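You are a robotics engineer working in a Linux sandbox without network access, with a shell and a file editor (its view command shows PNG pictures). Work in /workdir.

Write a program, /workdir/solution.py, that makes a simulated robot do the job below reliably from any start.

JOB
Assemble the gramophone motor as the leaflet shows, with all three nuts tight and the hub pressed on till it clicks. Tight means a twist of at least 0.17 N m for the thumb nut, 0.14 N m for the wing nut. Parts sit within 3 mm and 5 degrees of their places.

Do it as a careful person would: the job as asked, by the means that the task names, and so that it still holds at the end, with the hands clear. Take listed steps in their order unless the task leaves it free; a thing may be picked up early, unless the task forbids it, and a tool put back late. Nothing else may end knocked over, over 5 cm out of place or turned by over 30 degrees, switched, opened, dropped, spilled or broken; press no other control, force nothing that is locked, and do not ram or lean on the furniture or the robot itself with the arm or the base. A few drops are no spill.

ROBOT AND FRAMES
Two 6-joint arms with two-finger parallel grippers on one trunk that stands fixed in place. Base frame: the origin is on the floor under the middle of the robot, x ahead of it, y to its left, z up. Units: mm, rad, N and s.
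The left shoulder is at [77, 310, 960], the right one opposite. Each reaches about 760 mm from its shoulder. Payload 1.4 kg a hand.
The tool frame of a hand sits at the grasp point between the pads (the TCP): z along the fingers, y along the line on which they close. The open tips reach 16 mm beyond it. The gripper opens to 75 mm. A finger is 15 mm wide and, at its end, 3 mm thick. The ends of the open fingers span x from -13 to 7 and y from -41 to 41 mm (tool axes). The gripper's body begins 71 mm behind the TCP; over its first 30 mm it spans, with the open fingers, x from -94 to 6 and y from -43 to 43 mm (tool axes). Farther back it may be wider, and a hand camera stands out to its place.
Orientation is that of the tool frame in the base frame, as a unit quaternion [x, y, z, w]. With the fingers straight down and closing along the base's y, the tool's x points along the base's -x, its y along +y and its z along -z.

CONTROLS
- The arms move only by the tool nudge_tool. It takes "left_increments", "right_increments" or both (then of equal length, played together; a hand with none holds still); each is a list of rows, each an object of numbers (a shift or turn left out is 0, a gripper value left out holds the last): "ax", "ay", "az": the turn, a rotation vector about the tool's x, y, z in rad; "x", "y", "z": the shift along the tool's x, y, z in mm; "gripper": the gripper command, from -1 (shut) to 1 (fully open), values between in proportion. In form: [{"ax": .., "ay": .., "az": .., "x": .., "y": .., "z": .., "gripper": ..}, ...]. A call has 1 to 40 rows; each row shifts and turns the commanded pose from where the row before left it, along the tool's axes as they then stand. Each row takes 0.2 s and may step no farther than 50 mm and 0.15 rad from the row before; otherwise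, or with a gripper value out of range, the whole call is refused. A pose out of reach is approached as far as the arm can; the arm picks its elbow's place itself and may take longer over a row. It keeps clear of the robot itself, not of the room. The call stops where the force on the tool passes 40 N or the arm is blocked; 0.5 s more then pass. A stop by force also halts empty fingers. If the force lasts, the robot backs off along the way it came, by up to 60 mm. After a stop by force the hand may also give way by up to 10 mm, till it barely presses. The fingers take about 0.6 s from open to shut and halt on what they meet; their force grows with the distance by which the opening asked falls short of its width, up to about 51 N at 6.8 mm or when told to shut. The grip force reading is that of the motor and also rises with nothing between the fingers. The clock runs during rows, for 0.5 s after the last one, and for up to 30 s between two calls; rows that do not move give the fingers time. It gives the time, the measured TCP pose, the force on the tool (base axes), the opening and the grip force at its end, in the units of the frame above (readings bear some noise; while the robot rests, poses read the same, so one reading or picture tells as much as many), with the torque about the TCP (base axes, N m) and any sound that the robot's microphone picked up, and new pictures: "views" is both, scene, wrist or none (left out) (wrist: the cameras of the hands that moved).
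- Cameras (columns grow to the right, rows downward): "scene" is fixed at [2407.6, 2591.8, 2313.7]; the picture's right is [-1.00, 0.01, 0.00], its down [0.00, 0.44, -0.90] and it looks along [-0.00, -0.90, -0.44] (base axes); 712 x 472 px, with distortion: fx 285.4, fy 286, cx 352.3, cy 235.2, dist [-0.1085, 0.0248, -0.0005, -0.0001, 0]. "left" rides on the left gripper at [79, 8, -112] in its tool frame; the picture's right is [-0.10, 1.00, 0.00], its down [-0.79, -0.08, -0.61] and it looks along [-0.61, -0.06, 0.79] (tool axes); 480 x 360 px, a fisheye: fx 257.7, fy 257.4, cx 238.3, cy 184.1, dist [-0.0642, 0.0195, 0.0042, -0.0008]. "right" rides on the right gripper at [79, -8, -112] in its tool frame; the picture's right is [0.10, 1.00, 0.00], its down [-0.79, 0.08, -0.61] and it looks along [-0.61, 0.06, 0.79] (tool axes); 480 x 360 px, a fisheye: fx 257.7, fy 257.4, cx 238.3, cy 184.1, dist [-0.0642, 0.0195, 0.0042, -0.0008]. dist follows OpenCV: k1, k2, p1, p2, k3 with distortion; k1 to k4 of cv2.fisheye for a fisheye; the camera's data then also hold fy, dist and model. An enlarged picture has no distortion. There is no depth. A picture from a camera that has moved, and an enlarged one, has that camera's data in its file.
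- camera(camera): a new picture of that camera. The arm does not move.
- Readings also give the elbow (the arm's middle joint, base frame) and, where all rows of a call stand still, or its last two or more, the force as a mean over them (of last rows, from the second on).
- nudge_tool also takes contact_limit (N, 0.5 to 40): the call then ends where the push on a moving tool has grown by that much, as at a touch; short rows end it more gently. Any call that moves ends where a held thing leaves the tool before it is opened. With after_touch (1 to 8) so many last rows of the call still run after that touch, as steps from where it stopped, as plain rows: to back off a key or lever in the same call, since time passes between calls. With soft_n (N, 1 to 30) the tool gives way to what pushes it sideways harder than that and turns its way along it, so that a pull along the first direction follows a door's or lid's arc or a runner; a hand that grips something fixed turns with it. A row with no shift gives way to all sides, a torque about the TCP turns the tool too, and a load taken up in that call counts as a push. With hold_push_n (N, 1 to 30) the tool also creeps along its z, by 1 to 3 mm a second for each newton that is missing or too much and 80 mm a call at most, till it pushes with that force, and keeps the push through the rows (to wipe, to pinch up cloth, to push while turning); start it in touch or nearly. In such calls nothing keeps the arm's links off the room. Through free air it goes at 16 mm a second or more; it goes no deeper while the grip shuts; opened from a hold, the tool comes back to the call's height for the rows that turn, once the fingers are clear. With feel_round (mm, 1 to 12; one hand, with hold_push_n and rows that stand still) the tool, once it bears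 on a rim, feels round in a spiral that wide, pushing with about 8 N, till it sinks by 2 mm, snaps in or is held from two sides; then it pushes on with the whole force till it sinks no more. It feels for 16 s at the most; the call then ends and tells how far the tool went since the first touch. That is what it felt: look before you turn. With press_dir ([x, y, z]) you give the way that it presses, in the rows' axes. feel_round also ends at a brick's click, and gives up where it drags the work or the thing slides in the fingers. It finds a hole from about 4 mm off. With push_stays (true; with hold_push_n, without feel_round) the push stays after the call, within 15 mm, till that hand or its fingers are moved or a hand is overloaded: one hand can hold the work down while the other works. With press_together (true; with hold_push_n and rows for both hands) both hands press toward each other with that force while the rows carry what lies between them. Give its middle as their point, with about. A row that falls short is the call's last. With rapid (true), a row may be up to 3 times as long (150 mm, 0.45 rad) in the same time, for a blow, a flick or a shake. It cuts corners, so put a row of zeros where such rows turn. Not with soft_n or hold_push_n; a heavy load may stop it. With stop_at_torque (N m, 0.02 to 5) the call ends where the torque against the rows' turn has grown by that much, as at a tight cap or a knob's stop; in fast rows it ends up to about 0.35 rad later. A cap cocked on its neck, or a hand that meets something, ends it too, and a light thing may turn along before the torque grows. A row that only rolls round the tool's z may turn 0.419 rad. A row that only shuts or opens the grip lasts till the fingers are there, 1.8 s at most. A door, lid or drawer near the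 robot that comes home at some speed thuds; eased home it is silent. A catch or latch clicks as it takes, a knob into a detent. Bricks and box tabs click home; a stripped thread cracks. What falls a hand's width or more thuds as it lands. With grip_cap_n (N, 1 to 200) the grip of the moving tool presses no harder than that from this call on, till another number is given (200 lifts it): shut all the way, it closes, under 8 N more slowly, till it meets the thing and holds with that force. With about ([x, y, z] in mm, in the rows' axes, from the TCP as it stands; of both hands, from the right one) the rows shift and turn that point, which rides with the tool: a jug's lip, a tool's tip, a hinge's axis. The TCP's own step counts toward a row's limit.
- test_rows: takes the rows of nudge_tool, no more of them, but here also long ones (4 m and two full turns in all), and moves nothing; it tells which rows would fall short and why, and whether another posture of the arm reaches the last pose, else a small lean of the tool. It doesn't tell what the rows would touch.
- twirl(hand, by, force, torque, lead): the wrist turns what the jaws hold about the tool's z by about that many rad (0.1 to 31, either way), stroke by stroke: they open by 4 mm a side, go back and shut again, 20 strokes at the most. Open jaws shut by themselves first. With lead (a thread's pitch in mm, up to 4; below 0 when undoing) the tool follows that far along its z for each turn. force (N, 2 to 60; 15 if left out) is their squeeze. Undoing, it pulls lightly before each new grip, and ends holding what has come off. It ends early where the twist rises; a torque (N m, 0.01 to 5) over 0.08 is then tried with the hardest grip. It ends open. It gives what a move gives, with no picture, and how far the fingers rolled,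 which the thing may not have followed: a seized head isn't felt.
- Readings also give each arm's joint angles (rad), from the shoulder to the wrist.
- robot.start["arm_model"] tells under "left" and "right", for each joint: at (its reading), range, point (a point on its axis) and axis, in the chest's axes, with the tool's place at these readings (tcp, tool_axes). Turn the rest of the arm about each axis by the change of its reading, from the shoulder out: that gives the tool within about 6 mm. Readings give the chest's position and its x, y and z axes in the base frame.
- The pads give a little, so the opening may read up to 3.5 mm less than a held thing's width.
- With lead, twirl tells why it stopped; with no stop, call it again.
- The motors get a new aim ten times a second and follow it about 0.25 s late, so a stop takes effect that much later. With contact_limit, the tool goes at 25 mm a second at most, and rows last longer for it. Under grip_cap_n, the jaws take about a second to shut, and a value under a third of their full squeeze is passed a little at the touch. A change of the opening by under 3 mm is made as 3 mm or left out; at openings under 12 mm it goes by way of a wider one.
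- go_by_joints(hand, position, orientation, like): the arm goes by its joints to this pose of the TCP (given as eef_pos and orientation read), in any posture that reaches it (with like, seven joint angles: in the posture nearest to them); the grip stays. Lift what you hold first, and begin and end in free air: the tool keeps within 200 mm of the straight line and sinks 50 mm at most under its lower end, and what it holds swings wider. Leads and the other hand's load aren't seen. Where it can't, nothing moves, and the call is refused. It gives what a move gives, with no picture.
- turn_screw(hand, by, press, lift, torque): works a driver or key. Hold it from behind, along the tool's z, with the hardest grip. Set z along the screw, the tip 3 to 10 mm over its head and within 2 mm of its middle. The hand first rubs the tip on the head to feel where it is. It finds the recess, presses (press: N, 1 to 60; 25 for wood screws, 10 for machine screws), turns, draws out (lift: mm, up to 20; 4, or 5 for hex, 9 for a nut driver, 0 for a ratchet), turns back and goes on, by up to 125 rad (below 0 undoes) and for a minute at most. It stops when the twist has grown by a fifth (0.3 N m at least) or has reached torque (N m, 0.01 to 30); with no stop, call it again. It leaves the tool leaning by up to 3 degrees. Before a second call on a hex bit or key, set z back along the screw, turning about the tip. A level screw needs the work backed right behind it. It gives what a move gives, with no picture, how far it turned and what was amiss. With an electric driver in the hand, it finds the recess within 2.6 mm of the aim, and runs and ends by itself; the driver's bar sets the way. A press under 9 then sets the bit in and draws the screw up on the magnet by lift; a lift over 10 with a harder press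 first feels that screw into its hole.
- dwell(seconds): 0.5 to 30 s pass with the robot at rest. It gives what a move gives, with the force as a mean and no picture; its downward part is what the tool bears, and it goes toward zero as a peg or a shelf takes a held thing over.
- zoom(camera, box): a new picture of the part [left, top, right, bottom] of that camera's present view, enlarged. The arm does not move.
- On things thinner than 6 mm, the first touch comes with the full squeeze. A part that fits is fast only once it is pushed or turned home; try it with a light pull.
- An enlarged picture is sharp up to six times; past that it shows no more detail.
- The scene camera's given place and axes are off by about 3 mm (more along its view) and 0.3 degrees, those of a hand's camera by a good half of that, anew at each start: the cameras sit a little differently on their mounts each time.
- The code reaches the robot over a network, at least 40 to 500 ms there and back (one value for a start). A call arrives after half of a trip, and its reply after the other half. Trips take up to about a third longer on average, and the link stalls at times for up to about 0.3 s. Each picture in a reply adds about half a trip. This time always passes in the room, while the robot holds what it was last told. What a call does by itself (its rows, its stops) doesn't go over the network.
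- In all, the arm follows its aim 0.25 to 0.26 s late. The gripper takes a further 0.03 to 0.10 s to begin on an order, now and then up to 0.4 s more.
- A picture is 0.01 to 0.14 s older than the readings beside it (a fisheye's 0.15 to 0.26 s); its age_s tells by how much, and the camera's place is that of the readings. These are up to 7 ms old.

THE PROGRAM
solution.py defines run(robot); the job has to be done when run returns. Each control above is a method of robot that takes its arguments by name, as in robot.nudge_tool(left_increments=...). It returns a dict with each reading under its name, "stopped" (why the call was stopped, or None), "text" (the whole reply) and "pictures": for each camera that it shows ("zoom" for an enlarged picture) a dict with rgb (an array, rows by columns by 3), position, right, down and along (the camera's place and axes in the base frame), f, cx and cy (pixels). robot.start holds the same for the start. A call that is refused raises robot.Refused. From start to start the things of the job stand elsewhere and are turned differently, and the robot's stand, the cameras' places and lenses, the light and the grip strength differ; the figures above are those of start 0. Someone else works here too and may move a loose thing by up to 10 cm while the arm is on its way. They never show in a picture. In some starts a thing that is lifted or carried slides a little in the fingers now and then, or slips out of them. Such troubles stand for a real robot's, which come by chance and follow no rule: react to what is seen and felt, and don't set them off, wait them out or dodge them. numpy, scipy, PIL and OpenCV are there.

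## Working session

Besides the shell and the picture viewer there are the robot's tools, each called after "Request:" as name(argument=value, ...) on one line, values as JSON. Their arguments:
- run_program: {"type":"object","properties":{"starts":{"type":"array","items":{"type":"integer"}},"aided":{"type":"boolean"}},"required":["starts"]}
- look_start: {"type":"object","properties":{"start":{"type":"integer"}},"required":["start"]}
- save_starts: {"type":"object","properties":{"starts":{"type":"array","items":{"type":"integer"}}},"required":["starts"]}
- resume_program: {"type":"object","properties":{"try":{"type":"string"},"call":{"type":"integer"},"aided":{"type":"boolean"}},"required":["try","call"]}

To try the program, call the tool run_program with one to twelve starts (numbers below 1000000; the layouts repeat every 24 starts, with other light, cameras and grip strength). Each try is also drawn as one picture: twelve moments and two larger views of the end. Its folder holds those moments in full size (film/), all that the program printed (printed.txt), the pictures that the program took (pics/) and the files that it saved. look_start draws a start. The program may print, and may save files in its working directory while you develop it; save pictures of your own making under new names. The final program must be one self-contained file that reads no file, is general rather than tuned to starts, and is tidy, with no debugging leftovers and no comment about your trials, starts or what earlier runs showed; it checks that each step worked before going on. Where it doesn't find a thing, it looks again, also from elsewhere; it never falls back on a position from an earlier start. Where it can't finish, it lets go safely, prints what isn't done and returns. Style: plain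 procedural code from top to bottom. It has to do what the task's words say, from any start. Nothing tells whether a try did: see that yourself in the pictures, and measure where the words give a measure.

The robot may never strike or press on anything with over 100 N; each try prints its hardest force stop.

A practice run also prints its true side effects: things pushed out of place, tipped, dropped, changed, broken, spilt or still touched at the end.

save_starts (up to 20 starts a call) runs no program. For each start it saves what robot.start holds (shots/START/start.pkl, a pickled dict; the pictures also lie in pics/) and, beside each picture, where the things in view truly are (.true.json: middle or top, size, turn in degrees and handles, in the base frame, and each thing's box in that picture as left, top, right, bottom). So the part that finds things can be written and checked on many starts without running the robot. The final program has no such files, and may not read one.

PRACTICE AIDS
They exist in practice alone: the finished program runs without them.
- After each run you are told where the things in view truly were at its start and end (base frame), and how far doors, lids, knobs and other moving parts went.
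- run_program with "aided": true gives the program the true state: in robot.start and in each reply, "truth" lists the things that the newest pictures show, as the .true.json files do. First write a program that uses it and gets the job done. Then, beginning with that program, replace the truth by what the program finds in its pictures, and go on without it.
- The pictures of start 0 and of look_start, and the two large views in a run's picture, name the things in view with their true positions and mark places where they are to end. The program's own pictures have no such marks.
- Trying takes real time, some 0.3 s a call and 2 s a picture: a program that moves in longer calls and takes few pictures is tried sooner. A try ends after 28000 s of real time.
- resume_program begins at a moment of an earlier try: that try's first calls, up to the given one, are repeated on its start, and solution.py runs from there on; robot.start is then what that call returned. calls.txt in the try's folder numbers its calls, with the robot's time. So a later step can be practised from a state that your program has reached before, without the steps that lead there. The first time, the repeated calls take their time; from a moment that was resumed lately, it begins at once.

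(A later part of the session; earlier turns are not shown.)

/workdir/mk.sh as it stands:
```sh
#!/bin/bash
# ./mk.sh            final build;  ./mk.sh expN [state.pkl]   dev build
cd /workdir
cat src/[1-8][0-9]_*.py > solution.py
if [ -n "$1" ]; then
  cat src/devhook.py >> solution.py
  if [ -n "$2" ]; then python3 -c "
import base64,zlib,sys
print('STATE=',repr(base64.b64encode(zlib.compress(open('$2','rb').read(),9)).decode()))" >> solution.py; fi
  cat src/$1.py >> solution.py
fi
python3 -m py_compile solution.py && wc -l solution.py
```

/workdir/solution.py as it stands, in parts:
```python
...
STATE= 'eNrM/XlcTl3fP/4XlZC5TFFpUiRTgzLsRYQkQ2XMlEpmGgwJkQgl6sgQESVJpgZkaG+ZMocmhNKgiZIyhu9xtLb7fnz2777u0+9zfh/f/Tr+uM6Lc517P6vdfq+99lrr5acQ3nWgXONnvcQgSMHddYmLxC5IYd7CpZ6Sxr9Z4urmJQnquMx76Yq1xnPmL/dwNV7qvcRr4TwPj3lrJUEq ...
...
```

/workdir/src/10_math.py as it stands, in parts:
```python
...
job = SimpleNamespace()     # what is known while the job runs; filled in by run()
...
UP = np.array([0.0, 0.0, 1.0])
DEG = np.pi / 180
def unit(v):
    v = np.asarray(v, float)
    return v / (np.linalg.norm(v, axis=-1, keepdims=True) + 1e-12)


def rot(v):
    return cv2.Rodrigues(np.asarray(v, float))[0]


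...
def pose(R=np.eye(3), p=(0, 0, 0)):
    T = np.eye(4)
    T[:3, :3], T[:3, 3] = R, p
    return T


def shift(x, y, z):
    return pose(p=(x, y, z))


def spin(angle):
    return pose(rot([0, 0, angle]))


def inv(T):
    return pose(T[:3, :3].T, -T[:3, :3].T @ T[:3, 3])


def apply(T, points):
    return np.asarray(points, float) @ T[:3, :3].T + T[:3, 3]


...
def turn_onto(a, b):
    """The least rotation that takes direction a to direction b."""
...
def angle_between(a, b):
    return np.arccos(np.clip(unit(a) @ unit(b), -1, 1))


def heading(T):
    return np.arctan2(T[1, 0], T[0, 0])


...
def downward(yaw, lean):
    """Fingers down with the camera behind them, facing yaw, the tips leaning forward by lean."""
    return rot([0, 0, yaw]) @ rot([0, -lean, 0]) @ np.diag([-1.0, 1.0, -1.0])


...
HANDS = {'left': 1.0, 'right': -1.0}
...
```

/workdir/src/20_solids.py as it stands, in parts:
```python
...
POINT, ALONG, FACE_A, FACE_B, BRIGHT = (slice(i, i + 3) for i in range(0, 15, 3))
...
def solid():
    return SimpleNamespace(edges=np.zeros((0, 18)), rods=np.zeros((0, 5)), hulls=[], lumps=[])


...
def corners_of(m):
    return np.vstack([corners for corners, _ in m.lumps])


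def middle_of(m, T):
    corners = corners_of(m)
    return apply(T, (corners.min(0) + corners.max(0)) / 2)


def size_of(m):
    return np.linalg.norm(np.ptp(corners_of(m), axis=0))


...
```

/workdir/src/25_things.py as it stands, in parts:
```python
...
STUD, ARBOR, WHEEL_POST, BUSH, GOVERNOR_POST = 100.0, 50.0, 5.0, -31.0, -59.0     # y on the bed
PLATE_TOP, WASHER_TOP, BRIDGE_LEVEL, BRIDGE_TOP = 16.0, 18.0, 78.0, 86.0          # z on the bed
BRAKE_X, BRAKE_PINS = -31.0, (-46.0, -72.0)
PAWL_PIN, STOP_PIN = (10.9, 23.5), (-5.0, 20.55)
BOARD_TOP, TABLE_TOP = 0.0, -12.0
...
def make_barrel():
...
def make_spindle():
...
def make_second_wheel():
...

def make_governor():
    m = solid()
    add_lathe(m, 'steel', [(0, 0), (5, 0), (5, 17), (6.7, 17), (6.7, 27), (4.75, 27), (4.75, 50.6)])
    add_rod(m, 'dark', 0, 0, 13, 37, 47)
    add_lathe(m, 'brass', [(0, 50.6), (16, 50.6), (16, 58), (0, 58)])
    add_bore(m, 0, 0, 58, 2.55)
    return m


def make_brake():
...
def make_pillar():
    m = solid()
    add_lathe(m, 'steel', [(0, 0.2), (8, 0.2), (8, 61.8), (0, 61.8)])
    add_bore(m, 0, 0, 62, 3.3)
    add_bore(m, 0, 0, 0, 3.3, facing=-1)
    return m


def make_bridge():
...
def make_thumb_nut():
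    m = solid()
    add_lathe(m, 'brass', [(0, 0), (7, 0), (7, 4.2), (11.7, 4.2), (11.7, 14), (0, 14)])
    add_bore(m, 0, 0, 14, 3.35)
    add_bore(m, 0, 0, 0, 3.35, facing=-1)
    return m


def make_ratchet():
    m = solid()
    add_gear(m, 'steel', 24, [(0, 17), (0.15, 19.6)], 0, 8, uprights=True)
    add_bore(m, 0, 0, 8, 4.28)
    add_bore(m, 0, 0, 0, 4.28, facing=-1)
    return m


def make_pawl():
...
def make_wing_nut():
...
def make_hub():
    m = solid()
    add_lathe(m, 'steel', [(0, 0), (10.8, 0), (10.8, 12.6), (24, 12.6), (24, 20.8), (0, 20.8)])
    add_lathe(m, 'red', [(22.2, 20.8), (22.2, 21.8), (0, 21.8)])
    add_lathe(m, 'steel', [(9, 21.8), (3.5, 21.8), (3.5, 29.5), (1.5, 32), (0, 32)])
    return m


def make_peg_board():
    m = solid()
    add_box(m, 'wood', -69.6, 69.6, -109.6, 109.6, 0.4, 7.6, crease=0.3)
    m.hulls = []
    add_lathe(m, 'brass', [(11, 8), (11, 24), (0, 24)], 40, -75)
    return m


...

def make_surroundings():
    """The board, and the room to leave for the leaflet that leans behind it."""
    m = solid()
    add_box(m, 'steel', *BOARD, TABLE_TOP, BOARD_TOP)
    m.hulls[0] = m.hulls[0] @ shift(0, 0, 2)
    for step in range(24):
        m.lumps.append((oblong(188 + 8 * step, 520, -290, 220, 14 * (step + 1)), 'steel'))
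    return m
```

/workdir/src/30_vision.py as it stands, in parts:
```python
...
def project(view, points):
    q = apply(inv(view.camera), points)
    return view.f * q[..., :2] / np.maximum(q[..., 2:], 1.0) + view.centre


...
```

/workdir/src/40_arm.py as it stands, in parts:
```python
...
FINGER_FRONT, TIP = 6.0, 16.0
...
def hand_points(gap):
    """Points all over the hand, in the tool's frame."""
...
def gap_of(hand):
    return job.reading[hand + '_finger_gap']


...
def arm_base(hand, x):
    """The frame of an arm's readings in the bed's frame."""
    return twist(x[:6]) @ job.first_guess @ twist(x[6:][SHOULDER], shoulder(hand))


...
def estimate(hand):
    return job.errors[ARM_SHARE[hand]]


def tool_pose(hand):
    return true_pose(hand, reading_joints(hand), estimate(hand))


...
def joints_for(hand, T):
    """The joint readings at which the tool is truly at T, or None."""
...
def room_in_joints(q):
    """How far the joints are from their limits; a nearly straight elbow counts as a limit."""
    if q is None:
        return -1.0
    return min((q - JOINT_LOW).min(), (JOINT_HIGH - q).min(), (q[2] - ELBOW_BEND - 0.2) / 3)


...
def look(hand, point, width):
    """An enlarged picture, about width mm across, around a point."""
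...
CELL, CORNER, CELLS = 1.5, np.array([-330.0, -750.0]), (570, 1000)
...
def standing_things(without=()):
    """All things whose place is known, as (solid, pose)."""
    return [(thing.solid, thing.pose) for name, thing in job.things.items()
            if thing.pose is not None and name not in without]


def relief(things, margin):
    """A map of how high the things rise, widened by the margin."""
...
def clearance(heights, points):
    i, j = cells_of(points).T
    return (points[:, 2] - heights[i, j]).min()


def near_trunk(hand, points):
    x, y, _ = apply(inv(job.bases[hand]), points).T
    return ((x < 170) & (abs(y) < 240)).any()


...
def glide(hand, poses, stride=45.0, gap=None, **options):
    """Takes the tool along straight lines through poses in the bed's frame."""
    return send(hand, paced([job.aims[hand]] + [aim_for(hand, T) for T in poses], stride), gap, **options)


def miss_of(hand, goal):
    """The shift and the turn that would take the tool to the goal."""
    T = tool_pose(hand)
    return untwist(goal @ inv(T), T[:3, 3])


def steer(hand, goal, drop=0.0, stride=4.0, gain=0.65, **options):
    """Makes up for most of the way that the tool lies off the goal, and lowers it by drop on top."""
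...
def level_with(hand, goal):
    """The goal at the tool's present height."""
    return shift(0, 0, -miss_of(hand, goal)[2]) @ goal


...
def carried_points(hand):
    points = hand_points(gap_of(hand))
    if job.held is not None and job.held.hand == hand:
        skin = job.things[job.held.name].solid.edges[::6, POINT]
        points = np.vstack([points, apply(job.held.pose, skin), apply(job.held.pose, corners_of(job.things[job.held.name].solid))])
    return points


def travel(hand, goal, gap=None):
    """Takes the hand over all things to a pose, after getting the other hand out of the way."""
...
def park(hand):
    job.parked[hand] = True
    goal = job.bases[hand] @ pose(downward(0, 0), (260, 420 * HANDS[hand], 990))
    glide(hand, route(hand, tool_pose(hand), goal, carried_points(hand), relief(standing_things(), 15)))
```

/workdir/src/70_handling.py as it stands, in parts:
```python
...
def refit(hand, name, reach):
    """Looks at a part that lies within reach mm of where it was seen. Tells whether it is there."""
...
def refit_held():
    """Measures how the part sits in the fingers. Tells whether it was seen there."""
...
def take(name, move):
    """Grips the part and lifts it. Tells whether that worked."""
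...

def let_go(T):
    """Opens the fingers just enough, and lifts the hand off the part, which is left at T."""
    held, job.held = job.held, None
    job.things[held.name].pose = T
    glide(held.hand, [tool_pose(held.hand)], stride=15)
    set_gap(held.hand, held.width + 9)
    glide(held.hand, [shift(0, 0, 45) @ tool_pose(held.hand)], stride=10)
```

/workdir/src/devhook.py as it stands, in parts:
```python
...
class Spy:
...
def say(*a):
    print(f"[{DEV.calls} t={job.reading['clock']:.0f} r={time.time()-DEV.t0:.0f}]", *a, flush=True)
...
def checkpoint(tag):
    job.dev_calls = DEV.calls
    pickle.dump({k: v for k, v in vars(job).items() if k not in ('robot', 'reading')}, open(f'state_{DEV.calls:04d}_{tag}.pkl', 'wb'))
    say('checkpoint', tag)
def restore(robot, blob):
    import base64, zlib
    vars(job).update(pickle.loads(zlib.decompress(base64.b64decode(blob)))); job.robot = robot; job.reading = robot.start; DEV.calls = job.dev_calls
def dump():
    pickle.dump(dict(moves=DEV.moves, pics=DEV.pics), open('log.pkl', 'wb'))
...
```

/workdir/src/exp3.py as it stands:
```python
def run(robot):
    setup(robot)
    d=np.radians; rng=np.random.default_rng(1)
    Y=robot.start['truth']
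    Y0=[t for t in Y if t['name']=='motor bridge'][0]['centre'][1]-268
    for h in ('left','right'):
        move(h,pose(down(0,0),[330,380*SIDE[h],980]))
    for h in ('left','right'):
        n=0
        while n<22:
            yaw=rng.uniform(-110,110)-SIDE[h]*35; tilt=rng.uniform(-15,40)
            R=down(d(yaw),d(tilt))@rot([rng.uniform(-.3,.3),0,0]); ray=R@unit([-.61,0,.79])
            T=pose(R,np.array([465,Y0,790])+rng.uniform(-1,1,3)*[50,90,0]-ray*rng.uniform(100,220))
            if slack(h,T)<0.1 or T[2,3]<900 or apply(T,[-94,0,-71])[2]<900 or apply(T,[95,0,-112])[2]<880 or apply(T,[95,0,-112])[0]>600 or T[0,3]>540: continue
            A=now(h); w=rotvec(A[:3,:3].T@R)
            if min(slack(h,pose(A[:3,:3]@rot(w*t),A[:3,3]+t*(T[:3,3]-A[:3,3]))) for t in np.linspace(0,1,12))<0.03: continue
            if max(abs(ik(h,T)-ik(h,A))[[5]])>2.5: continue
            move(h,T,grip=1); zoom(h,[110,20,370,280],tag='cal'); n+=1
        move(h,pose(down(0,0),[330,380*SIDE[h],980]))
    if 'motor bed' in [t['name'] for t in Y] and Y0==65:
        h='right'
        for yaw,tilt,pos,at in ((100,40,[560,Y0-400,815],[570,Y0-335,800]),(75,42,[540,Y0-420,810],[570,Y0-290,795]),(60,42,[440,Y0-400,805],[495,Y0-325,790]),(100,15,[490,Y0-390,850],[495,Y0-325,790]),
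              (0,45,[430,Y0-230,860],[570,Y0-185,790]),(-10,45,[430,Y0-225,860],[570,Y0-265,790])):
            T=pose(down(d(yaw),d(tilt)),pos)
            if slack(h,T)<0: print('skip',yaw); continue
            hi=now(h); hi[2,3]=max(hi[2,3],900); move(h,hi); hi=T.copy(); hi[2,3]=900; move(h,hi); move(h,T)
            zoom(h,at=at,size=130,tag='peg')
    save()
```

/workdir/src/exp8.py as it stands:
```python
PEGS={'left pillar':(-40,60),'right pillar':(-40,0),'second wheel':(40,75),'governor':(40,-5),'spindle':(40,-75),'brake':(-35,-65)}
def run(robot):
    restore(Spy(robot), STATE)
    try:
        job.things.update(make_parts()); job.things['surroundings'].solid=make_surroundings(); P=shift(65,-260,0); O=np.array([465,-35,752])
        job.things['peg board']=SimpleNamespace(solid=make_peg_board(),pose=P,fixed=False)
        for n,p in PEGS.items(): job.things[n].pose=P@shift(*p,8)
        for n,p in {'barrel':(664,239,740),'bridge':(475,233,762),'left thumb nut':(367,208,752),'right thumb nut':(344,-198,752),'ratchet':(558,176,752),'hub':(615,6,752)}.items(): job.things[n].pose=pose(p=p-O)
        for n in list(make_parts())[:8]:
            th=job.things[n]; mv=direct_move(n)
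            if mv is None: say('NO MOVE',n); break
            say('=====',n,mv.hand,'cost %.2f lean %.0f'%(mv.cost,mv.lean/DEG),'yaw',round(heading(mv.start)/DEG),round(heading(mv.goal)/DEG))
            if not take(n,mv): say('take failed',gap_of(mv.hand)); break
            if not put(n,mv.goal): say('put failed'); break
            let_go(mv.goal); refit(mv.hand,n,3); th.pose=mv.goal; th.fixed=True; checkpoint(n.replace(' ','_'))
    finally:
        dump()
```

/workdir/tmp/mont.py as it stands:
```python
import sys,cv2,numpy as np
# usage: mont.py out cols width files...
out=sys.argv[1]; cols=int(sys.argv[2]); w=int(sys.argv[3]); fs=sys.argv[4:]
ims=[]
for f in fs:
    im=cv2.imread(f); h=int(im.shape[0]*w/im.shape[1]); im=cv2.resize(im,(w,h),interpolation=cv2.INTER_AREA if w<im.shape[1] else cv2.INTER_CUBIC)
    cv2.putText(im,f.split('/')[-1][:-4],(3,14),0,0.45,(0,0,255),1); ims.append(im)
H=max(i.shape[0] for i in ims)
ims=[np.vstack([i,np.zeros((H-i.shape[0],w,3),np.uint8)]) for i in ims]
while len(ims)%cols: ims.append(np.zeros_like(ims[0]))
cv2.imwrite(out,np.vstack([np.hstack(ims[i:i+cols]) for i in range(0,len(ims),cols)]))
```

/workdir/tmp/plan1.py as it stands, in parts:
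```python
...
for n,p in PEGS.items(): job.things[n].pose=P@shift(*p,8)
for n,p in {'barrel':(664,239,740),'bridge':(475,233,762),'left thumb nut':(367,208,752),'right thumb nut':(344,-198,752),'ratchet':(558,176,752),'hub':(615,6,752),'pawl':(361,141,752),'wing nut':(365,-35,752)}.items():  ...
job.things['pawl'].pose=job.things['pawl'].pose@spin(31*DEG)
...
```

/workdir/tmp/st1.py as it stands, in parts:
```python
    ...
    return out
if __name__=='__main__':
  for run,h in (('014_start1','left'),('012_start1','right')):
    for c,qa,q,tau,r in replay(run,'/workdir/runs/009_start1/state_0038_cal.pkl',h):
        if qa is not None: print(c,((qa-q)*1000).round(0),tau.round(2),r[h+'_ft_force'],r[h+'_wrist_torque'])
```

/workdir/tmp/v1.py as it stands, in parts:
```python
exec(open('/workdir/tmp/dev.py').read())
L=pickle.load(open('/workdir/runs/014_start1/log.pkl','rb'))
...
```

```bash
cd /workdir && cat > src/60_grips.py <<'E'
# ---------------------------------------------------------------- the parts, and how they can be held

ANY_TURN = np.arange(24) * np.pi / 12
LEAN_STEP, LEAN_STEPS = 7.5 * DEG, 48
ON_FOOT, ON_TOP, ON_FLANK = (0, 0, -1), (0, 0, 1), (1, 0, 0)


def part(m, weight, seat, rise, grips, rests=(ON_FOOT,), turns=ANY_TURN):
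    """seat is where it belongs and rise how far above that it meets its post. A grip is (centre,
    facing, width, how far the tips reach past the centre). rests are the sides that it may be set
    down on, and turns are those that leave it the same."""
    return SimpleNamespace(solid=m, pose=None, fixed=False, weight=weight, seat=seat, rise=rise,
                           grips=grips, rests=rests, turns=turns)


def round_grip(level, width, bite):
    return [((0, 0, level), 0, width, bite)]


def flat_grip(centre, facing, width, bite):
    return [(centre, facing, width, bite), (centre, facing + np.pi, width, bite)]


def make_parts():
    """The parts in the leaflet's order."""
    pillar, nut, rolling = round_grip(46, 16, 14), round_grip(9, 23.4, 6), (ON_FOOT, ON_FLANK)
    return {
        'barrel': part(make_barrel(), 3.6, shift(0, ARBOR, WASHER_TOP), 87, round_grip(24, 58, 8)),
        'spindle': part(make_spindle(), 0.5, shift(0, BUSH, PLATE_TOP), 20, round_grip(74, 6.9, 14), rests=()),
        'second wheel': part(make_second_wheel(), 0.8, shift(0, WHEEL_POST, WASHER_TOP), 67, round_grip(50, 18, 7)),
        'governor': part(make_governor(), 0.6, shift(0, GOVERNOR_POST, WASHER_TOP), 67, round_grip(54, 32, 9), rests=()),
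        'brake': part(make_brake(), 0.4, shift(BRAKE_X, np.mean(BRAKE_PINS), PLATE_TOP), 9,
                      flat_grip((0.5, 0, 46), 0, 13.6, 12), turns=[0]),
        'left pillar': part(make_pillar(), 0.6, shift(0, STUD, PLATE_TOP), 87, pillar),
        'right pillar': part(make_pillar(), 0.6, shift(0, -STUD, PLATE_TOP), 87, pillar),
        'bridge': part(make_bridge(), 2.0, shift(0, 0, BRIDGE_LEVEL), 28,
                       flat_grip((0, 0, 4), np.pi / 2, 40, 7), turns=[0]),
        'left thumb nut': part(make_thumb_nut(), 0.3, shift(0, STUD, BRIDGE_TOP), 17, nut, rolling),
        'right thumb nut': part(make_thumb_nut(), 0.3, shift(0, -STUD, BRIDGE_TOP), 17, nut, rolling),
        'pawl': part(make_pawl(), 0.1, shift(*PAWL_PIN, BRIDGE_TOP) @ spin(167 * DEG), 11,
                     flat_grip((1, 0, 6), 0, 10.9, 4) + flat_grip((7.5, 0, 5), np.pi / 2, 26, 4),
                     (ON_FOOT, (0.15, -1, 0), (0.13, 1, 0)), turns=[0]),
        'ratchet': part(make_ratchet(), 0.4, shift(0, ARBOR, BRIDGE_TOP), 19, round_grip(5, 37.5, 4), rolling),
        'wing nut': part(make_wing_nut(), 0.2, shift(0, ARBOR, BRIDGE_TOP + 8), 11,
                         flat_grip((0, 0, 15), 0, 43, 9), rolling, turns=[0, np.pi]),
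        'hub': part(make_hub(), 0.8, shift(0, BUSH, 94), 12, round_grip(17, 48, 7), rolling),
    }


def grip_pose(grip, lean, bite):
    """The tool's pose in the part's frame; lean counts in steps."""
    return pose(downward(grip[1], lean * LEAN_STEP), grip[0]) @ shift(0, 0, bite - TIP)


def touches(m, points, margin):
    x, y, radius, z0, z1 = m.rods.T
    inside = ((np.hypot(points[:, :1] - x, points[:, 1:2] - y) < radius + margin)
              & (points[:, 2:] > z0 - margin) & (points[:, 2:] < z1 + margin)).any()
    return inside or any(((points @ planes[:, :3].T + planes[:, 3]) < margin).all(1).any() for planes in m.hulls)


@lru_cache(maxsize=None)
def own_grips(name):
    """The (grip, lean) in which the hand keeps clear of the part itself, with the tool's pose."""
    thing = job.things[name]
    every = [(number, lean, grip_pose(grip, lean, grip[3])) for number, grip in enumerate(thing.grips)
             for lean in range(LEAN_STEPS)]
    return [(number, lean, G) for number, lean, G in every
            if not touches(thing.solid, apply(G, hand_points(thing.grips[number][2] + 3)), 0.5)]


def reliefs(name):
    """The relief of all but one part: with a narrow margin, and with a comfortable one."""
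    return [relief(standing_things([name]), margin) for margin in (2, 7)]


def headroom(T, points, heights):
    """How high the hand is over the things; only its tips may come close."""
    return clearance(heights, apply(T, points) - np.outer(np.clip((TIP - 4 - points[:, 2]) / 4, 0, 4), UP))


def strain(hand, T, rise):
    """How awkward it is for the arm to go up and down from a pose; infinite if it cannot."""
    low = joints_for(hand, T)
    room = room_in_joints(low)
    room = min(room, room_in_joints(joints_for(hand, shift(0, 0, rise) @ T))) if room > 0.03 else room
    if room < 0.03:
        return np.inf
    return 0.08 / room + 0.15 * low[5] ** 2 + 0.5 * (low[4] - np.pi / 2) ** 2


def ways_to_hold(name, poses, rise, slack, maps):
    """For each (hand, grip, lean), the easiest way to hold the part at one of the poses, with the
    fingers slack mm wider than it."""
    thing, ways = job.things[name], {}
    for number, lean, G in own_grips(name):
        grip = thing.grips[number]
        points = hand_points(grip[2] + slack)
        for T in poses:
            _, slant, steepness = -T[2] @ G[:, :3]
            if steepness < np.cos(62 * DEG) or abs(slant) > 0.6:
                continue
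            bite = grip[3] + min(0, headroom(T @ G, points, maps[0]) - 0.5) / steepness
            tool = T @ G @ shift(0, 0, bite - grip[3])
            if bite < 0.5 or headroom(tool, points, maps[0]) < 0:
                continue
            crowded = np.clip(-headroom(tool, points, maps[1]) / 4, 0, 1)
            for hand in HANDS:
                cost = strain(hand, tool, rise) + 4 * (1 - steepness) + 0.15 * (grip[3] - bite) + crowded + number // 2
                key = hand, number, lean
                if cost < (ways[key].cost if key in ways else np.inf) and not near_trunk(hand, apply(tool, points)):
                    ways[key] = SimpleNamespace(cost=cost, pose=T, bite=bite, rest=None)
    return ways


def best_move(name, picks, puts):
    """The cheapest grip that suits both ends, or None."""
    shared = [key for key in picks if key in puts]
    if not shared:
        return None
    hand, number, lean = key = min(shared, key=lambda key: picks[key].cost + puts[key].cost)
    pick, put, grip = picks[key], puts[key], job.things[name].grips[number]
    return SimpleNamespace(hand=hand, cost=pick.cost + put.cost, start=pick.pose, goal=put.pose, rest=put.rest,
                           grip=grip_pose(grip, lean, min(pick.bite, put.bite)), width=grip[2], centre=grip[0])


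def same_poses(T, turns):
    return [T @ spin(turn) for turn in turns]


def seat_poses(thing):
    return same_poses(thing.seat, ANY_TURN if len(thing.turns) > 1 else [0])


def lowered(m, T, level):
    """The pose, moved up or down till the solid stands on that level."""
    return shift(0, 0, level - apply(T, corners_of(m))[:, 2].min()) @ T


def free_spots(radius, heights):
    """Roomy places on the board: one before each arm and one between them."""
    room = cv2.distanceTransform((abs(heights - BOARD_TOP) < 1).astype(np.uint8), cv2.DIST_L2, 5) * CELL - radius
    places = np.indices(CELLS).transpose(1, 2, 0) * CELL + CORNER
    spots = []
    for y in (0, 260, -260):
        worth = np.minimum(room, 45) - 0.25 * np.linalg.norm(places - apply(job.bases['left'], (370, y, 750))[:2], axis=2)
        spots.append(places[np.unravel_index(np.where(room > 6, worth, -np.inf).argmax(), CELLS)])
    return spots


def staging_poses(name, heights):
    """Poses in which the part could be set down on the way, to be gripped anew."""
    thing = job.things[name]
    sides = [unit(side) for side in thing.rests]
    present = -thing.pose[2, :3]
    if min([angle_between(side, present) for side in sides] + [np.pi]) > 60 * DEG:
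        sides.append(present)
    poses = []
    for x, y in free_spots(size_of(thing.solid) / 3, heights):
        for side in sides:
            T = pose(turn_onto(side, -UP))
            T = lowered(thing.solid, pose(p=-middle_of(thing.solid, T)) @ T, BOARD_TOP)
            headings = [0] if len(thing.turns) > 2 and abs(side[2]) > 0.99 else ANY_TURN[::2]
            poses += [shift(x, y, 0) @ spin(angle) @ T for angle in headings]
    return poses


def with_set_downs(name, puts, stops):
    """Adds to the ways of putting the part those that set it down at a stop from which it can go on.
    It may be set down a little aslant, as it then tips onto the side that is meant."""
    thing, more = job.things[name], dict(puts)
    for ways in stops:
        onward = best_move(name, ways, puts)
        for (hand, number, lean), way in ways.items() if onward else ():
            grip = thing.grips[number]
            for slant in range(-2, 3):
                key, cost = (hand, number, (lean + slant) % LEAN_STEPS), way.cost + onward.cost + 2 + abs(slant)
                if key not in more or cost < more[key].cost:
                    T = way.pose @ grip_pose(grip, lean, TIP) @ inv(grip_pose(grip, lean + slant, TIP))
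                    more[key] = SimpleNamespace(cost=cost, pose=T, bite=way.bite, rest=way.pose)
    return more


def plan_move(name):
    """The next move that brings the part nearer to its seat: straight there, or to a stop on the way."""
    thing, maps = job.things[name], reliefs(name)
    picks = ways_to_hold(name, same_poses(thing.pose, thing.turns), 45, 12, maps)
    puts = ways_to_hold(name, seat_poses(thing), thing.rise + 14, 8, maps)
    move = best_move(name, picks, puts)
    if move is None or move.cost > 5:
        stops = [ways_to_hold(name, same_poses(T, thing.turns), 45, 12, maps) for T in staging_poses(name, maps[0])]
        for _ in range(4):
            puts = with_set_downs(name, puts, stops)
        move = best_move(name, picks, puts)
    return move
E
cat > tmp/plan2.py <<'E'
exec(open('/workdir/tmp/dev.py').read())
S=pickle.load(open('/workdir/runs/009_start1/state_0038_cal.pkl','rb'))
PEGS={'left pillar':(-40,60),'right pillar':(-40,0),'second wheel':(40,75),'governor':(40,-5),'spindle':(40,-75),'brake':(-35,-65)}
NAMES={'spring barrel':'barrel','pawl':'pawl','ratchet wheel':'ratchet','wing nut':'wing nut','turntable hub':'hub','motor bridge':'bridge'}
def setup(s):
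    vars(job).update(pickle.loads(pickle.dumps(S)))
    T=json.load(open(f'/workdir/shots/{s}/pics/000_left.true.json'))['things']
    Y0=[t for t in T if t['name']=='motor bridge'][0]['centre'][1]-268; O=np.array([465,Y0,752])
    job.first_guess=shift(0,-35-Y0,0)@job.first_guess; job.sights=[]; job.bases={h:arm_base(h,estimate(h)) for h in HANDS}
    job.things.update(make_parts()); job.things['surroundings'].solid=make_surroundings(); P=shift(65,-260,0)
    job.things['peg board']=SimpleNamespace(solid=make_peg_board(),pose=P,fixed=False)
    for n,p in PEGS.items(): job.things[n].pose=P@shift(*p,8)
    nuts=sorted([t for t in T if t['name']=='thumb nut'],key=lambda t:-t['centre'][1])
    for t in T:
        n=NAMES.get(t['name']) or (['left thumb nut','right thumb nut'][nuts.index(t)] if t in nuts else None)
        if not n: continue
        th=job.things[n]; tilt=t['tilt']*DEG; c=np.array(t['centre'])-O
        if n=='wing nut': R=spin((t['yaw']+90)*DEG)@pose(rot([0,tilt,0]))
        elif n=='pawl': R=spin((t['yaw']-90)*DEG)@pose(rot([tilt,0,0]))
        elif n=='bridge': R=np.eye(4)
        else: R=pose(rot([0,tilt*np.sign(c[0]),0]))
        R=pose(p=c-middle_of(th.solid,R))@R
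        if n!='bridge': R=shift(0,0,-clearance(relief([(make_surroundings(),np.eye(4))],0),apply(R,np.vstack([corners_of(th.solid),th.solid.edges[::3,POINT]*[.9,.9,1]])))if tilt else 0)@R
        th.pose=R
    return Y0
if __name__=='__main__':
  for s in map(int,sys.argv[1:]):
    Y0=setup(s); out=[]; t=time.time()
    for n in make_parts():
        th=job.things[n]; txt=n.replace('left ','L').replace('right ','R')[:6]
        for k in range(5):
            mv=plan_move(n)
            if mv is None: txt+=' NONE'; break
            lean=lambda T: round(np.degrees(np.arctan2(-(T@mv.grip)[2,0],-(T@mv.grip)[2,2])))
            txt+=f' {mv.hand[0]}{mv.cost:.1f}({lean(mv.start)},{lean(mv.goal)})' if (mv.cost>2.5 or k) else ''
            if mv.rest is None: break
            th.pose=mv.rest
        if ' ' in txt[6:] or '(' in txt or 'NONE' in txt: out.append(txt)
        th.pose=th.seat; th.fixed=True
    print(s,Y0,f'{time.time()-t:.0f}s',' | '.join(out),flush=True)
E
(python3 tmp/plan2.py 0 1 2 3 4 5 6 7 8 9 10 11 > tmp/o1.txt 2>&1 &  python3 tmp/plan2.py 12 13 14 15 16 17 18 19 20 21 22 23 > tmp/o2.txt 2>&1; wait); cat tmp/o1.txt tmp/o2.txt
```

```text
0 -35.0 11s brake r2.7(30,30) | Lpilla r2.7(30,30) | pawl l4.6(-8,-8) | ratche NONE | wing n l7.2(7,8) l3.7(-30,60) | hub l2.5(37,37)
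1 -35.0 10s barrel l5.4(37,38) l1.1(15,15) | brake r2.7(30,30) | Lpilla r2.7(30,30) | pawl l5.1(0,0) r2.4(15,15) | wing n r7.8(0,0) r3.9(-30,60) | hub l4.0(45,45)
2 -85.0 4s barrel l3.0(30,30) | brake r2.7(30,30) | bridge l3.1(37,37) | pawl r3.1(7,7) | ratche l2.7(30,30) | wing n l3.9(-30,60) | hub r2.9(37,37)
3 -35.0 11s brake r2.7(30,30) | Lpilla r2.7(30,30) | pawl r4.7(23,23) | ratche NONE | wing n l6.7(0,0) l3.7(-30,60)
4 -135.0 5s barrel l6.1(41,53) r1.0(15,15) | brake r2.7(30,30) | bridge l3.9(45,45) | ratche l2.5(30,30) | wing n r4.6(-38,53) | hub r2.6(37,37)
5 -85.0 9s brake r2.7(30,30) | bridge l3.1(37,37) | pawl l5.1(7,8) r2.1(15,15) | wing n r7.3(7,8) r3.7(-30,60) | hub l2.7(37,37)
6 15.0 12s brake r2.8(30,30) | Lpilla r3.3(37,37) | pawl NONE | ratche NONE | wing n l8.5(22,23) l3.7(-30,60)
7 -35.0 9s brake r2.7(30,30) | Lpilla r2.7(30,30) | pawl NONE | ratche NONE | wing n l4.0(-30,60) | hub l2.8(37,37)
8 -35.0 11s brake r2.7(30,30) | Lpilla r2.7(30,30) | Lthumb r10.6(-30,53) r3.3(-30,60) | pawl l2.8(23,23) | wing n l7.0(7,8) l3.7(-30,60)
9 -35.0 8s brake r2.7(30,30) | Lpilla r2.7(30,30) | pawl r2.9(23,23) | ratche NONE | wing n r3.7(-30,60)
10 -35.0 8s brake r2.7(30,30) | Lpilla r2.7(30,30) | pawl NONE | wing n l7.7(0,0) l3.7(-30,60)
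11 15.0 5s barrel l7.2(45,45) l0.8(15,15) | brake r2.8(30,30) | Lpilla r3.3(37,37) | pawl l4.3(0,0) | wing n l4.5(45,-45)
12 -85.0 9s barrel l5.7(33,45) r1.1(15,15) | brake r2.7(30,30) | bridge l3.1(37,37) | pawl r4.1(7,7) | wing n l7.8(-1,0) l3.8(-37,53) | hub l3.0(45,45)
13 -35.0 5s brake r2.7(30,30) | Lpilla r2.7(30,30) | ratche l3.3(37,37) | wing n l3.8(-30,60)
14 15.0 13s brake r2.8(30,30) | Lpilla r3.3(37,37) | pawl l5.5(7,7) | ratche NONE | wing n l7.4(15,15) l3.7(-30,60) | hub l3.3(45,45)
15 -35.0 9s barrel l5.4(37,38) l1.1(15,15) | brake r2.7(30,30) | Lpilla r2.7(30,30) | pawl r2.8(15,15) | wing n r7.4(0,0) r3.7(-30,60) | hub l3.2(45,45)
16 65.0 7s second r2.6(37,37) | brake r2.8(30,30) | Lpilla l2.8(37,37) | pawl l4.0(0,0) | wing n l7.6(15,15) l3.7(-30,60)
17 -35.0 8s brake r2.7(30,30) | Lpilla r2.7(30,30) | Rthumb l2.7(-5,45) | pawl NONE | ratche l4.5(30,53) | wing n r5.7(45,-45)
18 65.0 4s second r2.6(37,37) | brake r2.8(30,30) | Lpilla l2.8(37,37) | wing n l3.9(-30,60)
19 -35.0 5s brake r2.7(30,30) | Lpilla r2.7(30,30) | pawl r3.8(23,23) | wing n l4.7(-30,60) | hub l2.6(37,37)
20 -85.0 7s brake r2.7(30,30) | bridge l3.1(37,37) | ratche NONE | wing n r3.1(-37,37) | hub r2.6(37,37)
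21 -35.0 9s brake r2.7(30,30) | Lpilla r2.7(30,30) | pawl NONE | wing n r8.4(2,-30) r3.9(-30,60) | hub l3.8(37,37)
22 -35.0 9s brake r2.7(30,30) | Lpilla r2.7(30,30) | pawl NONE | ratche l4.8(31,53) | wing n l7.6(-2,8) l3.7(-30,60) | hub r3.1(45,45)
23 -35.0 4s brake r2.7(30,30) | Lpilla r2.7(30,30) | pawl r4.6(15,15) | wing n r4.1(-30,60)
```

```bash
cd /workdir && python3 - <<'E'
def sub(f,a,b,n=1):
    s=open(f).read(); assert a in s,(f,a); open(f,'w').write(s.replace(a,b))
g='src/60_grips.py'
sub(g,'''            bite = grip[3] + min(0, headroom(T @ G, points, maps[0]) - 0.5) / steepness
            tool = T @ G @ shift(0, 0, bite - grip[3])
            if bite < 0.5 or headroom(tool, points, maps[0]) < 0:
                continue
''','''            lift = max(0, 0.5 - headroom(T @ G, points, maps[0]))
            if lift > grip[3] * steepness + 6 * abs(tip_slope) - 2.5:
                continue
            tool = shift(0, 0, lift) @ T @ G
''')
sub(g,"_, slant, steepness = -T[2]","tip_slope, slant, steepness = -T[2]")
sub(g,"0.15 * (grip[3] - bite) + crowded","0.15 * lift + crowded")
sub(g,"SimpleNamespace(cost=cost, pose=T, bite=bite, rest=None)","SimpleNamespace(cost=cost, pose=T, up=tool[2, :3], lift=lift, rest=None)")
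sub(g,'''    return SimpleNamespace(hand=hand, cost=pick.cost + put.cost, start=pick.pose, goal=put.pose, rest=put.rest,
                           grip=grip_pose(grip, lean, min(pick.bite, put.bite)), width=grip[2], centre=grip[0])''','''    away = pick.lift * pick.up + max(0, put.lift - pick.lift * pick.up @ put.up) * put.up
    return SimpleNamespace(hand=hand, cost=pick.cost + put.cost, start=pick.pose, goal=put.pose, rest=put.rest,
                           grip=grip_pose(grip, lean, grip[3]) @ pose(p=away), width=grip[2], centre=grip[0])''')
sub(g,"SimpleNamespace(cost=cost, pose=T, bite=way.bite, rest=way.pose)","SimpleNamespace(cost=cost, pose=T, up=way.up, lift=way.lift, rest=way.pose)")
h='src/70_handling.py'
sub(h,"def let_go(T):",'''def set_down(name, T):
    """Lowers the held part to the board, about as the pose T says."""
    held, hand = job.held, job.held.hand
    travel(hand, shift(0, 0, 25) @ T @ inv(held.pose))
    refit_held()
    goal = T @ inv(held.pose)
    goal = shift(0, 0, BOARD_TOP - apply(goal, carried_points(hand))[:, 2].min()) @ goal
    steer(hand, shift(0, 0, 5) @ goal, gain=1, stride=6)
    steer(hand, level_with(hand, goal), drop=5 - miss_of(hand, goal)[2], stride=3)


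def let_go(T):''')
E
cat > src/exp9.py <<'E'
PEGS={'left pillar':(-40,60),'right pillar':(-40,0),'second wheel':(40,75),'governor':(40,-5),'spindle':(40,-75),'brake':(-35,-65)}
def run(robot):
    restore(Spy(robot), STATE)
    try:
        job.things.update(make_parts()); job.things['surroundings'].solid=make_surroundings(); P=shift(65,-260,0); O=np.array([465,-35,752])
        job.things['peg board']=SimpleNamespace(solid=make_peg_board(),pose=P,fixed=False)
        for n,p in PEGS.items(): job.things[n].pose=P@shift(*p,8)
        for n,p in {'barrel':(664,239,740),'bridge':(475,233,762),'left thumb nut':(367,208,752),'right thumb nut':(344,-198,752),'ratchet':(558,176,752),'hub':(615,6,752),'pawl':(361,141,752)}.items(): job.things[n].pose=pose(p=p-O)
        park('right')
        glide('left',[pose(downward(0,45*DEG),(-20,200,230))])
        glide('right',[pose(downward(90*DEG,48*DEG),(-130,0,250))])
        v=look('right',apply(tool_pose('left'),(20,0,-90)),300)
        im=cv2.resize(v.rgb[:,:,::-1],None,fx=2,fy=2,interpolation=cv2.INTER_CUBIC); im=(255*(im/255.)**0.5).astype(np.uint8)
        for x in range(-100,121,20):
            for z in range(-200,21,20):
                u=project(v,apply(tool_pose('left'),(x,0,z)))*2+0.5; cv2.circle(im,tuple(u.round().astype(int)),4 if x%100==0 and z%100==0 else 2,(0,0,255) if x and z else (0,255,0),-1)
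        cv2.imwrite('side.jpg',im[::-1,::-1])
        h='left'; park('right')
        for lean,yaw,xy in ((45,0,(120,370)),(52,0,(120,370)),(60,0,(120,370)),(-30,0,(-110,360)),(-40,0,(-110,360))):
            T=pose(downward(yaw*DEG,lean*DEG),(*xy,0)); zc=-apply(T,hand_points(30))[:,2].min()
            if joints_for(h,shift(0,0,zc)@T) is None: say('no',lean); continue
            travel(h,shift(0,0,zc+15)@T,gap=30)
            for i in range(7):
                z0=tool_pose(h)[2,3]; steer(h,level_with(h,T),drop=9)
                if z0-tool_pose(h)[2,3]<2.5 and i>0: break
            t=tool_pose(h); say('lean',lean,'model z',round(zc,1),'tips would touch at',round(t[2,3]-apply(t,hand_points(30)[:8])[:,2].min(),1),'stopped at',t[2,3].round(1),'true lean',np.degrees(np.arctan2(-t[2,0],-t[2,2])).round(1),'T',job.reading['left_wrist_torque'])
            glide(h,[shift(0,0,zc+40)@T])
        for n in list(make_parts())[:8]:
          th=job.things[n]
          for k in range(3):
            mv=plan_move(n)
            if mv is None: say('NO MOVE',n); return
            say('=====',n,mv.hand,'cost %.2f'%mv.cost,'staging' if mv.rest is not None else '','yaw',round(heading(mv.start)/DEG),round(heading(mv.goal)/DEG))
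            if not take(n,mv): say('take failed',gap_of(mv.hand)); return
            if mv.rest is not None: set_down(n,mv.goal); let_go(mv.rest); continue
            if not put(n,mv.goal): say('put failed'); return
            let_go(mv.goal); refit(mv.hand,n,3); th.pose=mv.goal; th.fixed=True; checkpoint(n.replace(' ','_')); break
    finally:
        dump()
E
./mk.sh exp9 runs/009_start1/state_0038_cal.pkl; python3 tmp/plan2.py 0 10
```

```text
1541 solution.py
0 -35.0 8s brake r2.7(30,30) | Lpilla r2.7(30,30) | pawl l4.6(-8,-8) | ratche NONE | wing n l7.1(7,8) l3.6(-30,60) | hub l2.5(37,37)
10 -35.0 6s brake r2.7(30,30) | Lpilla r2.7(30,30) | pawl NONE | wing n NONE
```

Request:
resume_program(try="009_start1", call=38)

```text
start 1: the program ran to its end; ended at 156 s after 52 calls; force stops 0; side effects: none; picture: runs/016_start1/film.png
truly, at the start (base frame, mm): spring barrel middle [664.0, 239.0, 756.0], turned 113.0 degrees; second wheel middle [570.0, -220.0, 788.0], turned -90.0 degrees; turntable spindle middle [570.0, -370.0, 805.0], turned -90.0 degrees; governor middle [570.0, -300.0, 789.0], turned -90.0 degrees; speed brake middle [497.0, -360.0, 790.0], turned -90.0 degrees; pillar middle [490.0, -235.0, 791.0], turned -90.0 degrees; pillar middle [490.0, -295.0, 791.0], turned -90.0 degrees; motor bridge middle [475.0, 233.0, 771.0], turned -90.0 degrees; pawl middle [361.0, 141.0, 757.0], turned 121.0 degrees; ratchet wheel middle [558.0, 176.0, 756.0], turned 27.0 degrees; thumb nut middle [344.0, -198.0, 759.0], turned -60.0 degrees; thumb nut middle [367.0, 208.0, 759.0], turned -106.0 degrees; wing nut middle [314.0, -77.0, 750.0], turned -179.0 degrees; turntable hub middle [615.0, 6.0, 768.0], turned -164.0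 degrees; bridge rest middle [475.0, 233.0, 757.0], turned -90.0 degrees; peg board middle [530.0, -295.0, 767.0], turned -90.0 degrees
truly, at the end (base frame, mm): spring barrel middle [353.0, 285.0, 768.0], turned 130.0 degrees; second wheel middle [570.0, -220.0, 788.0], turned -90.0 degrees; turntable spindle middle [570.0, -370.0, 805.0], turned -90.0 degrees; governor middle [570.0, -300.0, 789.0], turned -90.0 degrees; speed brake middle [497.0, -360.0, 790.0], turned -90.0 degrees; pillar middle [490.0, -235.0, 791.0], turned -90.0 degrees; pillar middle [490.0, -295.0, 791.0], turned -90.0 degrees; motor bridge middle [475.0, 233.0, 771.0], turned -90.0 degrees; pawl middle [361.0, 141.0, 757.0], turned 121.0 degrees; ratchet wheel middle [558.0, 176.0, 756.0], turned 27.0 degrees; thumb nut middle [344.0, -198.0, 759.0], turned -60.0 degrees; thumb nut middle [367.0, 208.0, 759.0], turned -106.0 degrees; wing nut middle [314.0, -77.0, 750.0], turned -179.0 degrees; turntable hub middle [615.0, 6.0, 768.0], turned -164.0 degrees; bridge rest middle [475.0, 233.0, 757.0], turned -90.0 degrees; motor bed middle [465.0, -35.0, 804.0], turned -90.0 degrees
eer drop 9.0 miss [-0.2 -0.1  0.4  0.  -0.1 -0.1] z 20.4 lag [ -0.2  -1.5 -15.4] F [ 0.5 -0.1  6.8] gap 30.0
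[65 t=112 r=114] lean -30 model z 17.1 tips would touch at 17.1 stopped at 20.4 true lean -30.1 T [0.04, -0.7, -0.03]
[67 t=115 r=122]   travel miss [ 15.6  -0.1 -13.7   0.1   0.6   0.1] F [-2.7  0.1  1.2] gap 30.0 
[68 t=117 r=123]   steer drop 9.0 miss [11.7 -0.4  5.7  0.1  0.6  0.1] z 42.8 lag [ 21.1  -0.4 -17.2] F [-1.1  0.4  1.1] gap 30.0
[69 t=118 r=126]   steer drop 9.0 miss [ 7.8 -0.6  7.1  0.1  0.6  0.1] z 35.7 lag [ 25.2  -0.6 -19.4] F [-1.8 -0.2  0.6] gap 30.0
[70 t=120 r=132]   steer drop 9.0 miss [ 7.3  0.3 -1.8  0.2 -0.5  0. ] z 37.5 lag [ 29.3  -0.6 -30. ] F [-4.   1.   3.7] gap 30.0
[70 t=120 r=132] lean -40 model z 19.8 tips would touch at 16.4 stopped at 37.5 true lean -40.5 T [-0.04, -0.31, -0.03]
[71 t=122 r=138] ===== barrel left cost 5.38 staging yaw -15 0
[72 t=126 r=142]   travel miss [ 28.9  -0.2 -27.   -0.2   1.   -0.2] F [-7.1  0.8  0.5] gap 74.8 
[73 t=126 r=144] ov1 refit left barrel score 0.55/670 moved [ 1.1 -1.7  2.9  0.3 -0.3 -1.1]
[75 t=128 r=147] ov2 refit left barrel score 0.54/655 moved [-0.7  0.2  0.5  0.1  0.4  0.1]
[76 t=131 r=151]   steer drop 0.0 miss [ 5.6  0.8 -3.5 -0.2  0.3  0.3] z 25.3 lag [ 25.2   1.4 -27.3] F [-4.   0.5 -1.2] gap 71.8
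[77 t=132 r=152]   steer drop 0.0 miss [ 1.2  1.1 -2.1 -0.2  0.1  0.3] z 23.9 lag [ 25.5   2.4 -28.2] F [-2.3  0.1  0.8] gap 71.8
[78 t=133 r=153]   steer drop 0.0 miss [ 0.1  1.2  1.1 -0.2 -0.   0.3] z 20.7 lag [ 25.3   2.9 -27.4] F [-4.5  0.2  1.2] gap 71.8
[79 t=134 r=155]   steer drop 0.0 miss [ 0.5 -0.3  1.3  0.2 -0.2 -0.1] z 20.6 lag [ 25.3   2.4 -26.3] F [-2.2  0.1 -0.3] gap 71.8
[81 t=139 r=168]   took True gap 56.8 F [-8.1  1.9 -4.3] weight -2.0
[82 t=142 r=174]   travel miss [ 27.2   1.1 -17.   -0.    0.4   0.5] F [ 2.3  0.4 -3.6] gap 56.8 weight 7.2
[83 t=142 r=176] ov3 refit_held score 0.42/643 moved [-0.2  2.  -0.8 -0.2 -0.5 -0.9]
[84 t=145 r=182]   steer drop 0.0 miss [ 1.3  0.  -2.3  0.2  0.4 -0.4] z 35.8 lag [42.7 -0.1 -8.2] F [-0.8  0.2 -1.4] gap 56.8
[85 t=147 r=190]   steer drop 12.3 miss [-7.  -0.8  5.5  0.2  2.1 -0. ] z 30.3 lag [ 35.2  -0.7 -14.2] F [-0.6  0.1  0.5] gap 56.8
[88 t=153 r=206] ===== barrel left cost 1.09  yaw 0 -60
[89 t=155 r=208]   travel miss [ 28.1   0.9 -19.   -0.    1.1   0.2] F [-4.3  0.9 -0.1] gap 74.8 
[90 t=155 r=210] ov4 refit left barrel score 0.05/690 moved [ 4.2  0.2  1.7  0.1 -0.3 -0.2]
[90 t=155 r=210] take failed 74.8
```

```bash
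cd /workdir && head -32 runs/016_start1/printed.txt | cut -c1-200; python3 tmp/mont.py tmp/a.png 1 800 runs/016_start1/side.jpg
```

```text
[44 t=80 r=24]   travel miss [-2.2 -0.7 -2.9 -0.2  0.3 -0.2] F [0.3 0.3 2. ] gap 30.0 
[45 t=82 r=25]   steer drop 9.0 miss [ 0.5 -0.   8.8  0.3 -0.   0.1] z 24.7 lag [-1.7 -0.  -3.4] F [1.1 0.3 1.9] gap 30.0
[46 t=83 r=28]   steer drop 9.0 miss [-0.3 -0.   7.1 -0.1  0.4 -0.1] z 17.5 lag [-2.6 -0.3 -5.3] F [-0.3  0.3  2.1] gap 30.0
[47 t=84 r=35]   steer drop 9.0 miss [-7.5 -0.2 -0.3 -0.1  2.2 -0.1] z 17.8 lag [ -9.8  -0.7 -13.8] F [-1.1  0.4  2.2] gap 30.0
[47 t=84 r=35] lean 45 model z 15.6 tips would touch at 15.3 stopped at 17.8 true lean 47.2 T [0.01, 0.02, 0.01]
[49 t=87 r=42]   travel miss [-1.9  0.3 -5.  -0.1  0.5  0.1] F [-0.3  0.   1.5] gap 30.0 
[50 t=89 r=43]   steer drop 9.0 miss [ 0.8  0.1 11.  -0.1 -0.3  0. ] z 29.4 lag [-0.8  0.4 -2.8] F [-0.8  0.3  0.1] gap 30.0
[51 t=90 r=45]   steer drop 9.0 miss [-0.   1.   8.9  0.1  0.1  0.2] z 20.4 lag [-1.2  0.6 -3.1] F [ 0.3 -0.4 -0.6] gap 30.0
[52 t=92 r=50]   steer drop 9.0 miss [-3.  -1.1  3.   0.1  1.2  0. ] z 17.4 lag [-4.1  0.2 -8.3] F [ 0.1 -0.9  1.6] gap 30.0
[53 t=93 r=59]   steer drop 9.0 miss [-7.4  0.   0.8 -0.   2.3 -0.1] z 16.6 lag [-10.9  -0.2 -16.8] F [-0.3  0.6  2.3] gap 30.0
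[53 t=93 r=59] lean 52 model z 20.4 tips would touch at 14.2 stopped at 16.6 true lean 54.3 T [-0.04, -0.01, 0.0]
[55 t=96 r=67]   travel miss [-0.6  0.  -2.6 -0.   0.1  0.3] F [-2.2 -0.5  0.4] gap 30.0 
[56 t=98 r=69]   steer drop 9.0 miss [-0.4  0.3  8.6 -0.1  0.2  0.1] z 49.1 lag [-1.1  0.7 -3.1] F [-2.2  0.8  2.4] gap 30.0
[57 t=99 r=71]   steer drop 9.0 miss [ 0.6  0.4  7.4 -0.1  0.2  0.1] z 41.7 lag [-0.2  0.5 -3.8] F [-0.2  0.5  1.7] gap 30.0
[58 t=100 r=73]   steer drop 9.0 miss [ 1.8 -0.5 11.  -0.  -0.1 -0. ] z 30.7 lag [ 1.1  0.6 -1.9] F [-1.4  0.   1.2] gap 30.0
[59 t=102 r=79]   steer drop 9.0 miss [ 1.9  0.2  3.  -0.1 -0.2 -0. ] z 27.7 lag [ 1.7  0.2 -8.6] F [-4.7  0.7  8.5] gap 30.0
[60 t=103 r=88]   steer drop 9.0 miss [ 0.9 -0.1  1.6 -0.1 -0.7 -0.1] z 26.1 lag [  2.4   0.1 -15.7] F [-9.6  0.3 16. ] gap 30.0
[60 t=103 r=88] lean 60 model z 40.1 tips would touch at 13.3 stopped at 26.1 true lean 59.3 T [0.05, 2.6, 0.04]
[62 t=108 r=98]   travel miss [ 1.1 -2.3 -1.2  0.2  0.1 -0.2] F [-6.2 -0.9  1.4] gap 30.0 
[63 t=110 r=101]   steer drop 9.0 miss [ 0.7 -0.2  7.3  0.1 -0.1  0.1] z 25.9 lag [ 1.  -1.7 -3.1] F [-0.9  0.1  0.4] gap 30.0
[64 t=111 r=105]   steer drop 9.0 miss [-0.5  0.2  5.1  0.  -0.1 -0.1] z 20.8 lag [ 0.5 -1.6 -6.8] F [-3.4  0.   2.2] gap 30.0
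[65 t=112 r=114]   steer drop 9.0 miss [-0.2 -0.1  0.4  0.  -0.1 -0.1] z 20.4 lag [ -0.2  -1.5 -15.4] F [ 0.5 -0.1  6.8] gap 30.0
[65 t=112 r=114] lean -30 model z 17.1 tips would touch at 17.1 stopped at 20.4 true lean -30.1 T [0.04, -0.7, -0.03]
[67 t=115 r=122]   travel miss [ 15.6  -0.1 -13.7   0.1   0.6   0.1] F [-2.7  0.1  1.2] gap 30.0 
[68 t=117 r=123]   steer drop 9.0 miss [11.7 -0.4  5.7  0.1  0.6  0.1] z 42.8 lag [ 21.1  -0.4 -17.2] F [-1.1  0.4  1.1] gap 30.0
[69 t=118 r=126]   steer drop 9.0 miss [ 7.8 -0.6  7.1  0.1  0.6  0.1] z 35.7 lag [ 25.2  -0.6 -19.4] F [-1.8 -0.2  0.6] gap 30.0
[70 t=120 r=132]   steer drop 9.0 miss [ 7.3  0.3 -1.8  0.2 -0.5  0. ] z 37.5 lag [ 29.3  -0.6 -30. ] F [-4.   1.   3.7] gap 30.0
[70 t=120 r=132] lean -40 model z 19.8 tips would touch at 16.4 stopped at 37.5 true lean -40.5 T [-0.04, -0.31, -0.03]
[71 t=122 r=138] ===== barrel left cost 5.38 staging yaw -15 0
[72 t=126 r=142]   travel miss [ 28.9  -0.2 -27.   -0.2   1.   -0.2] F [-7.1  0.8  0.5] gap 74.8 
[73 t=126 r=144] ov1 refit left barrel score 0.55/670 moved [ 1.1 -1.7  2.9  0.3 -0.3 -1.1]
[75 t=128 r=147] ov2 refit left barrel score 0.54/655 moved [-0.7  0.2  0.5  0.1  0.4  0.1]
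```

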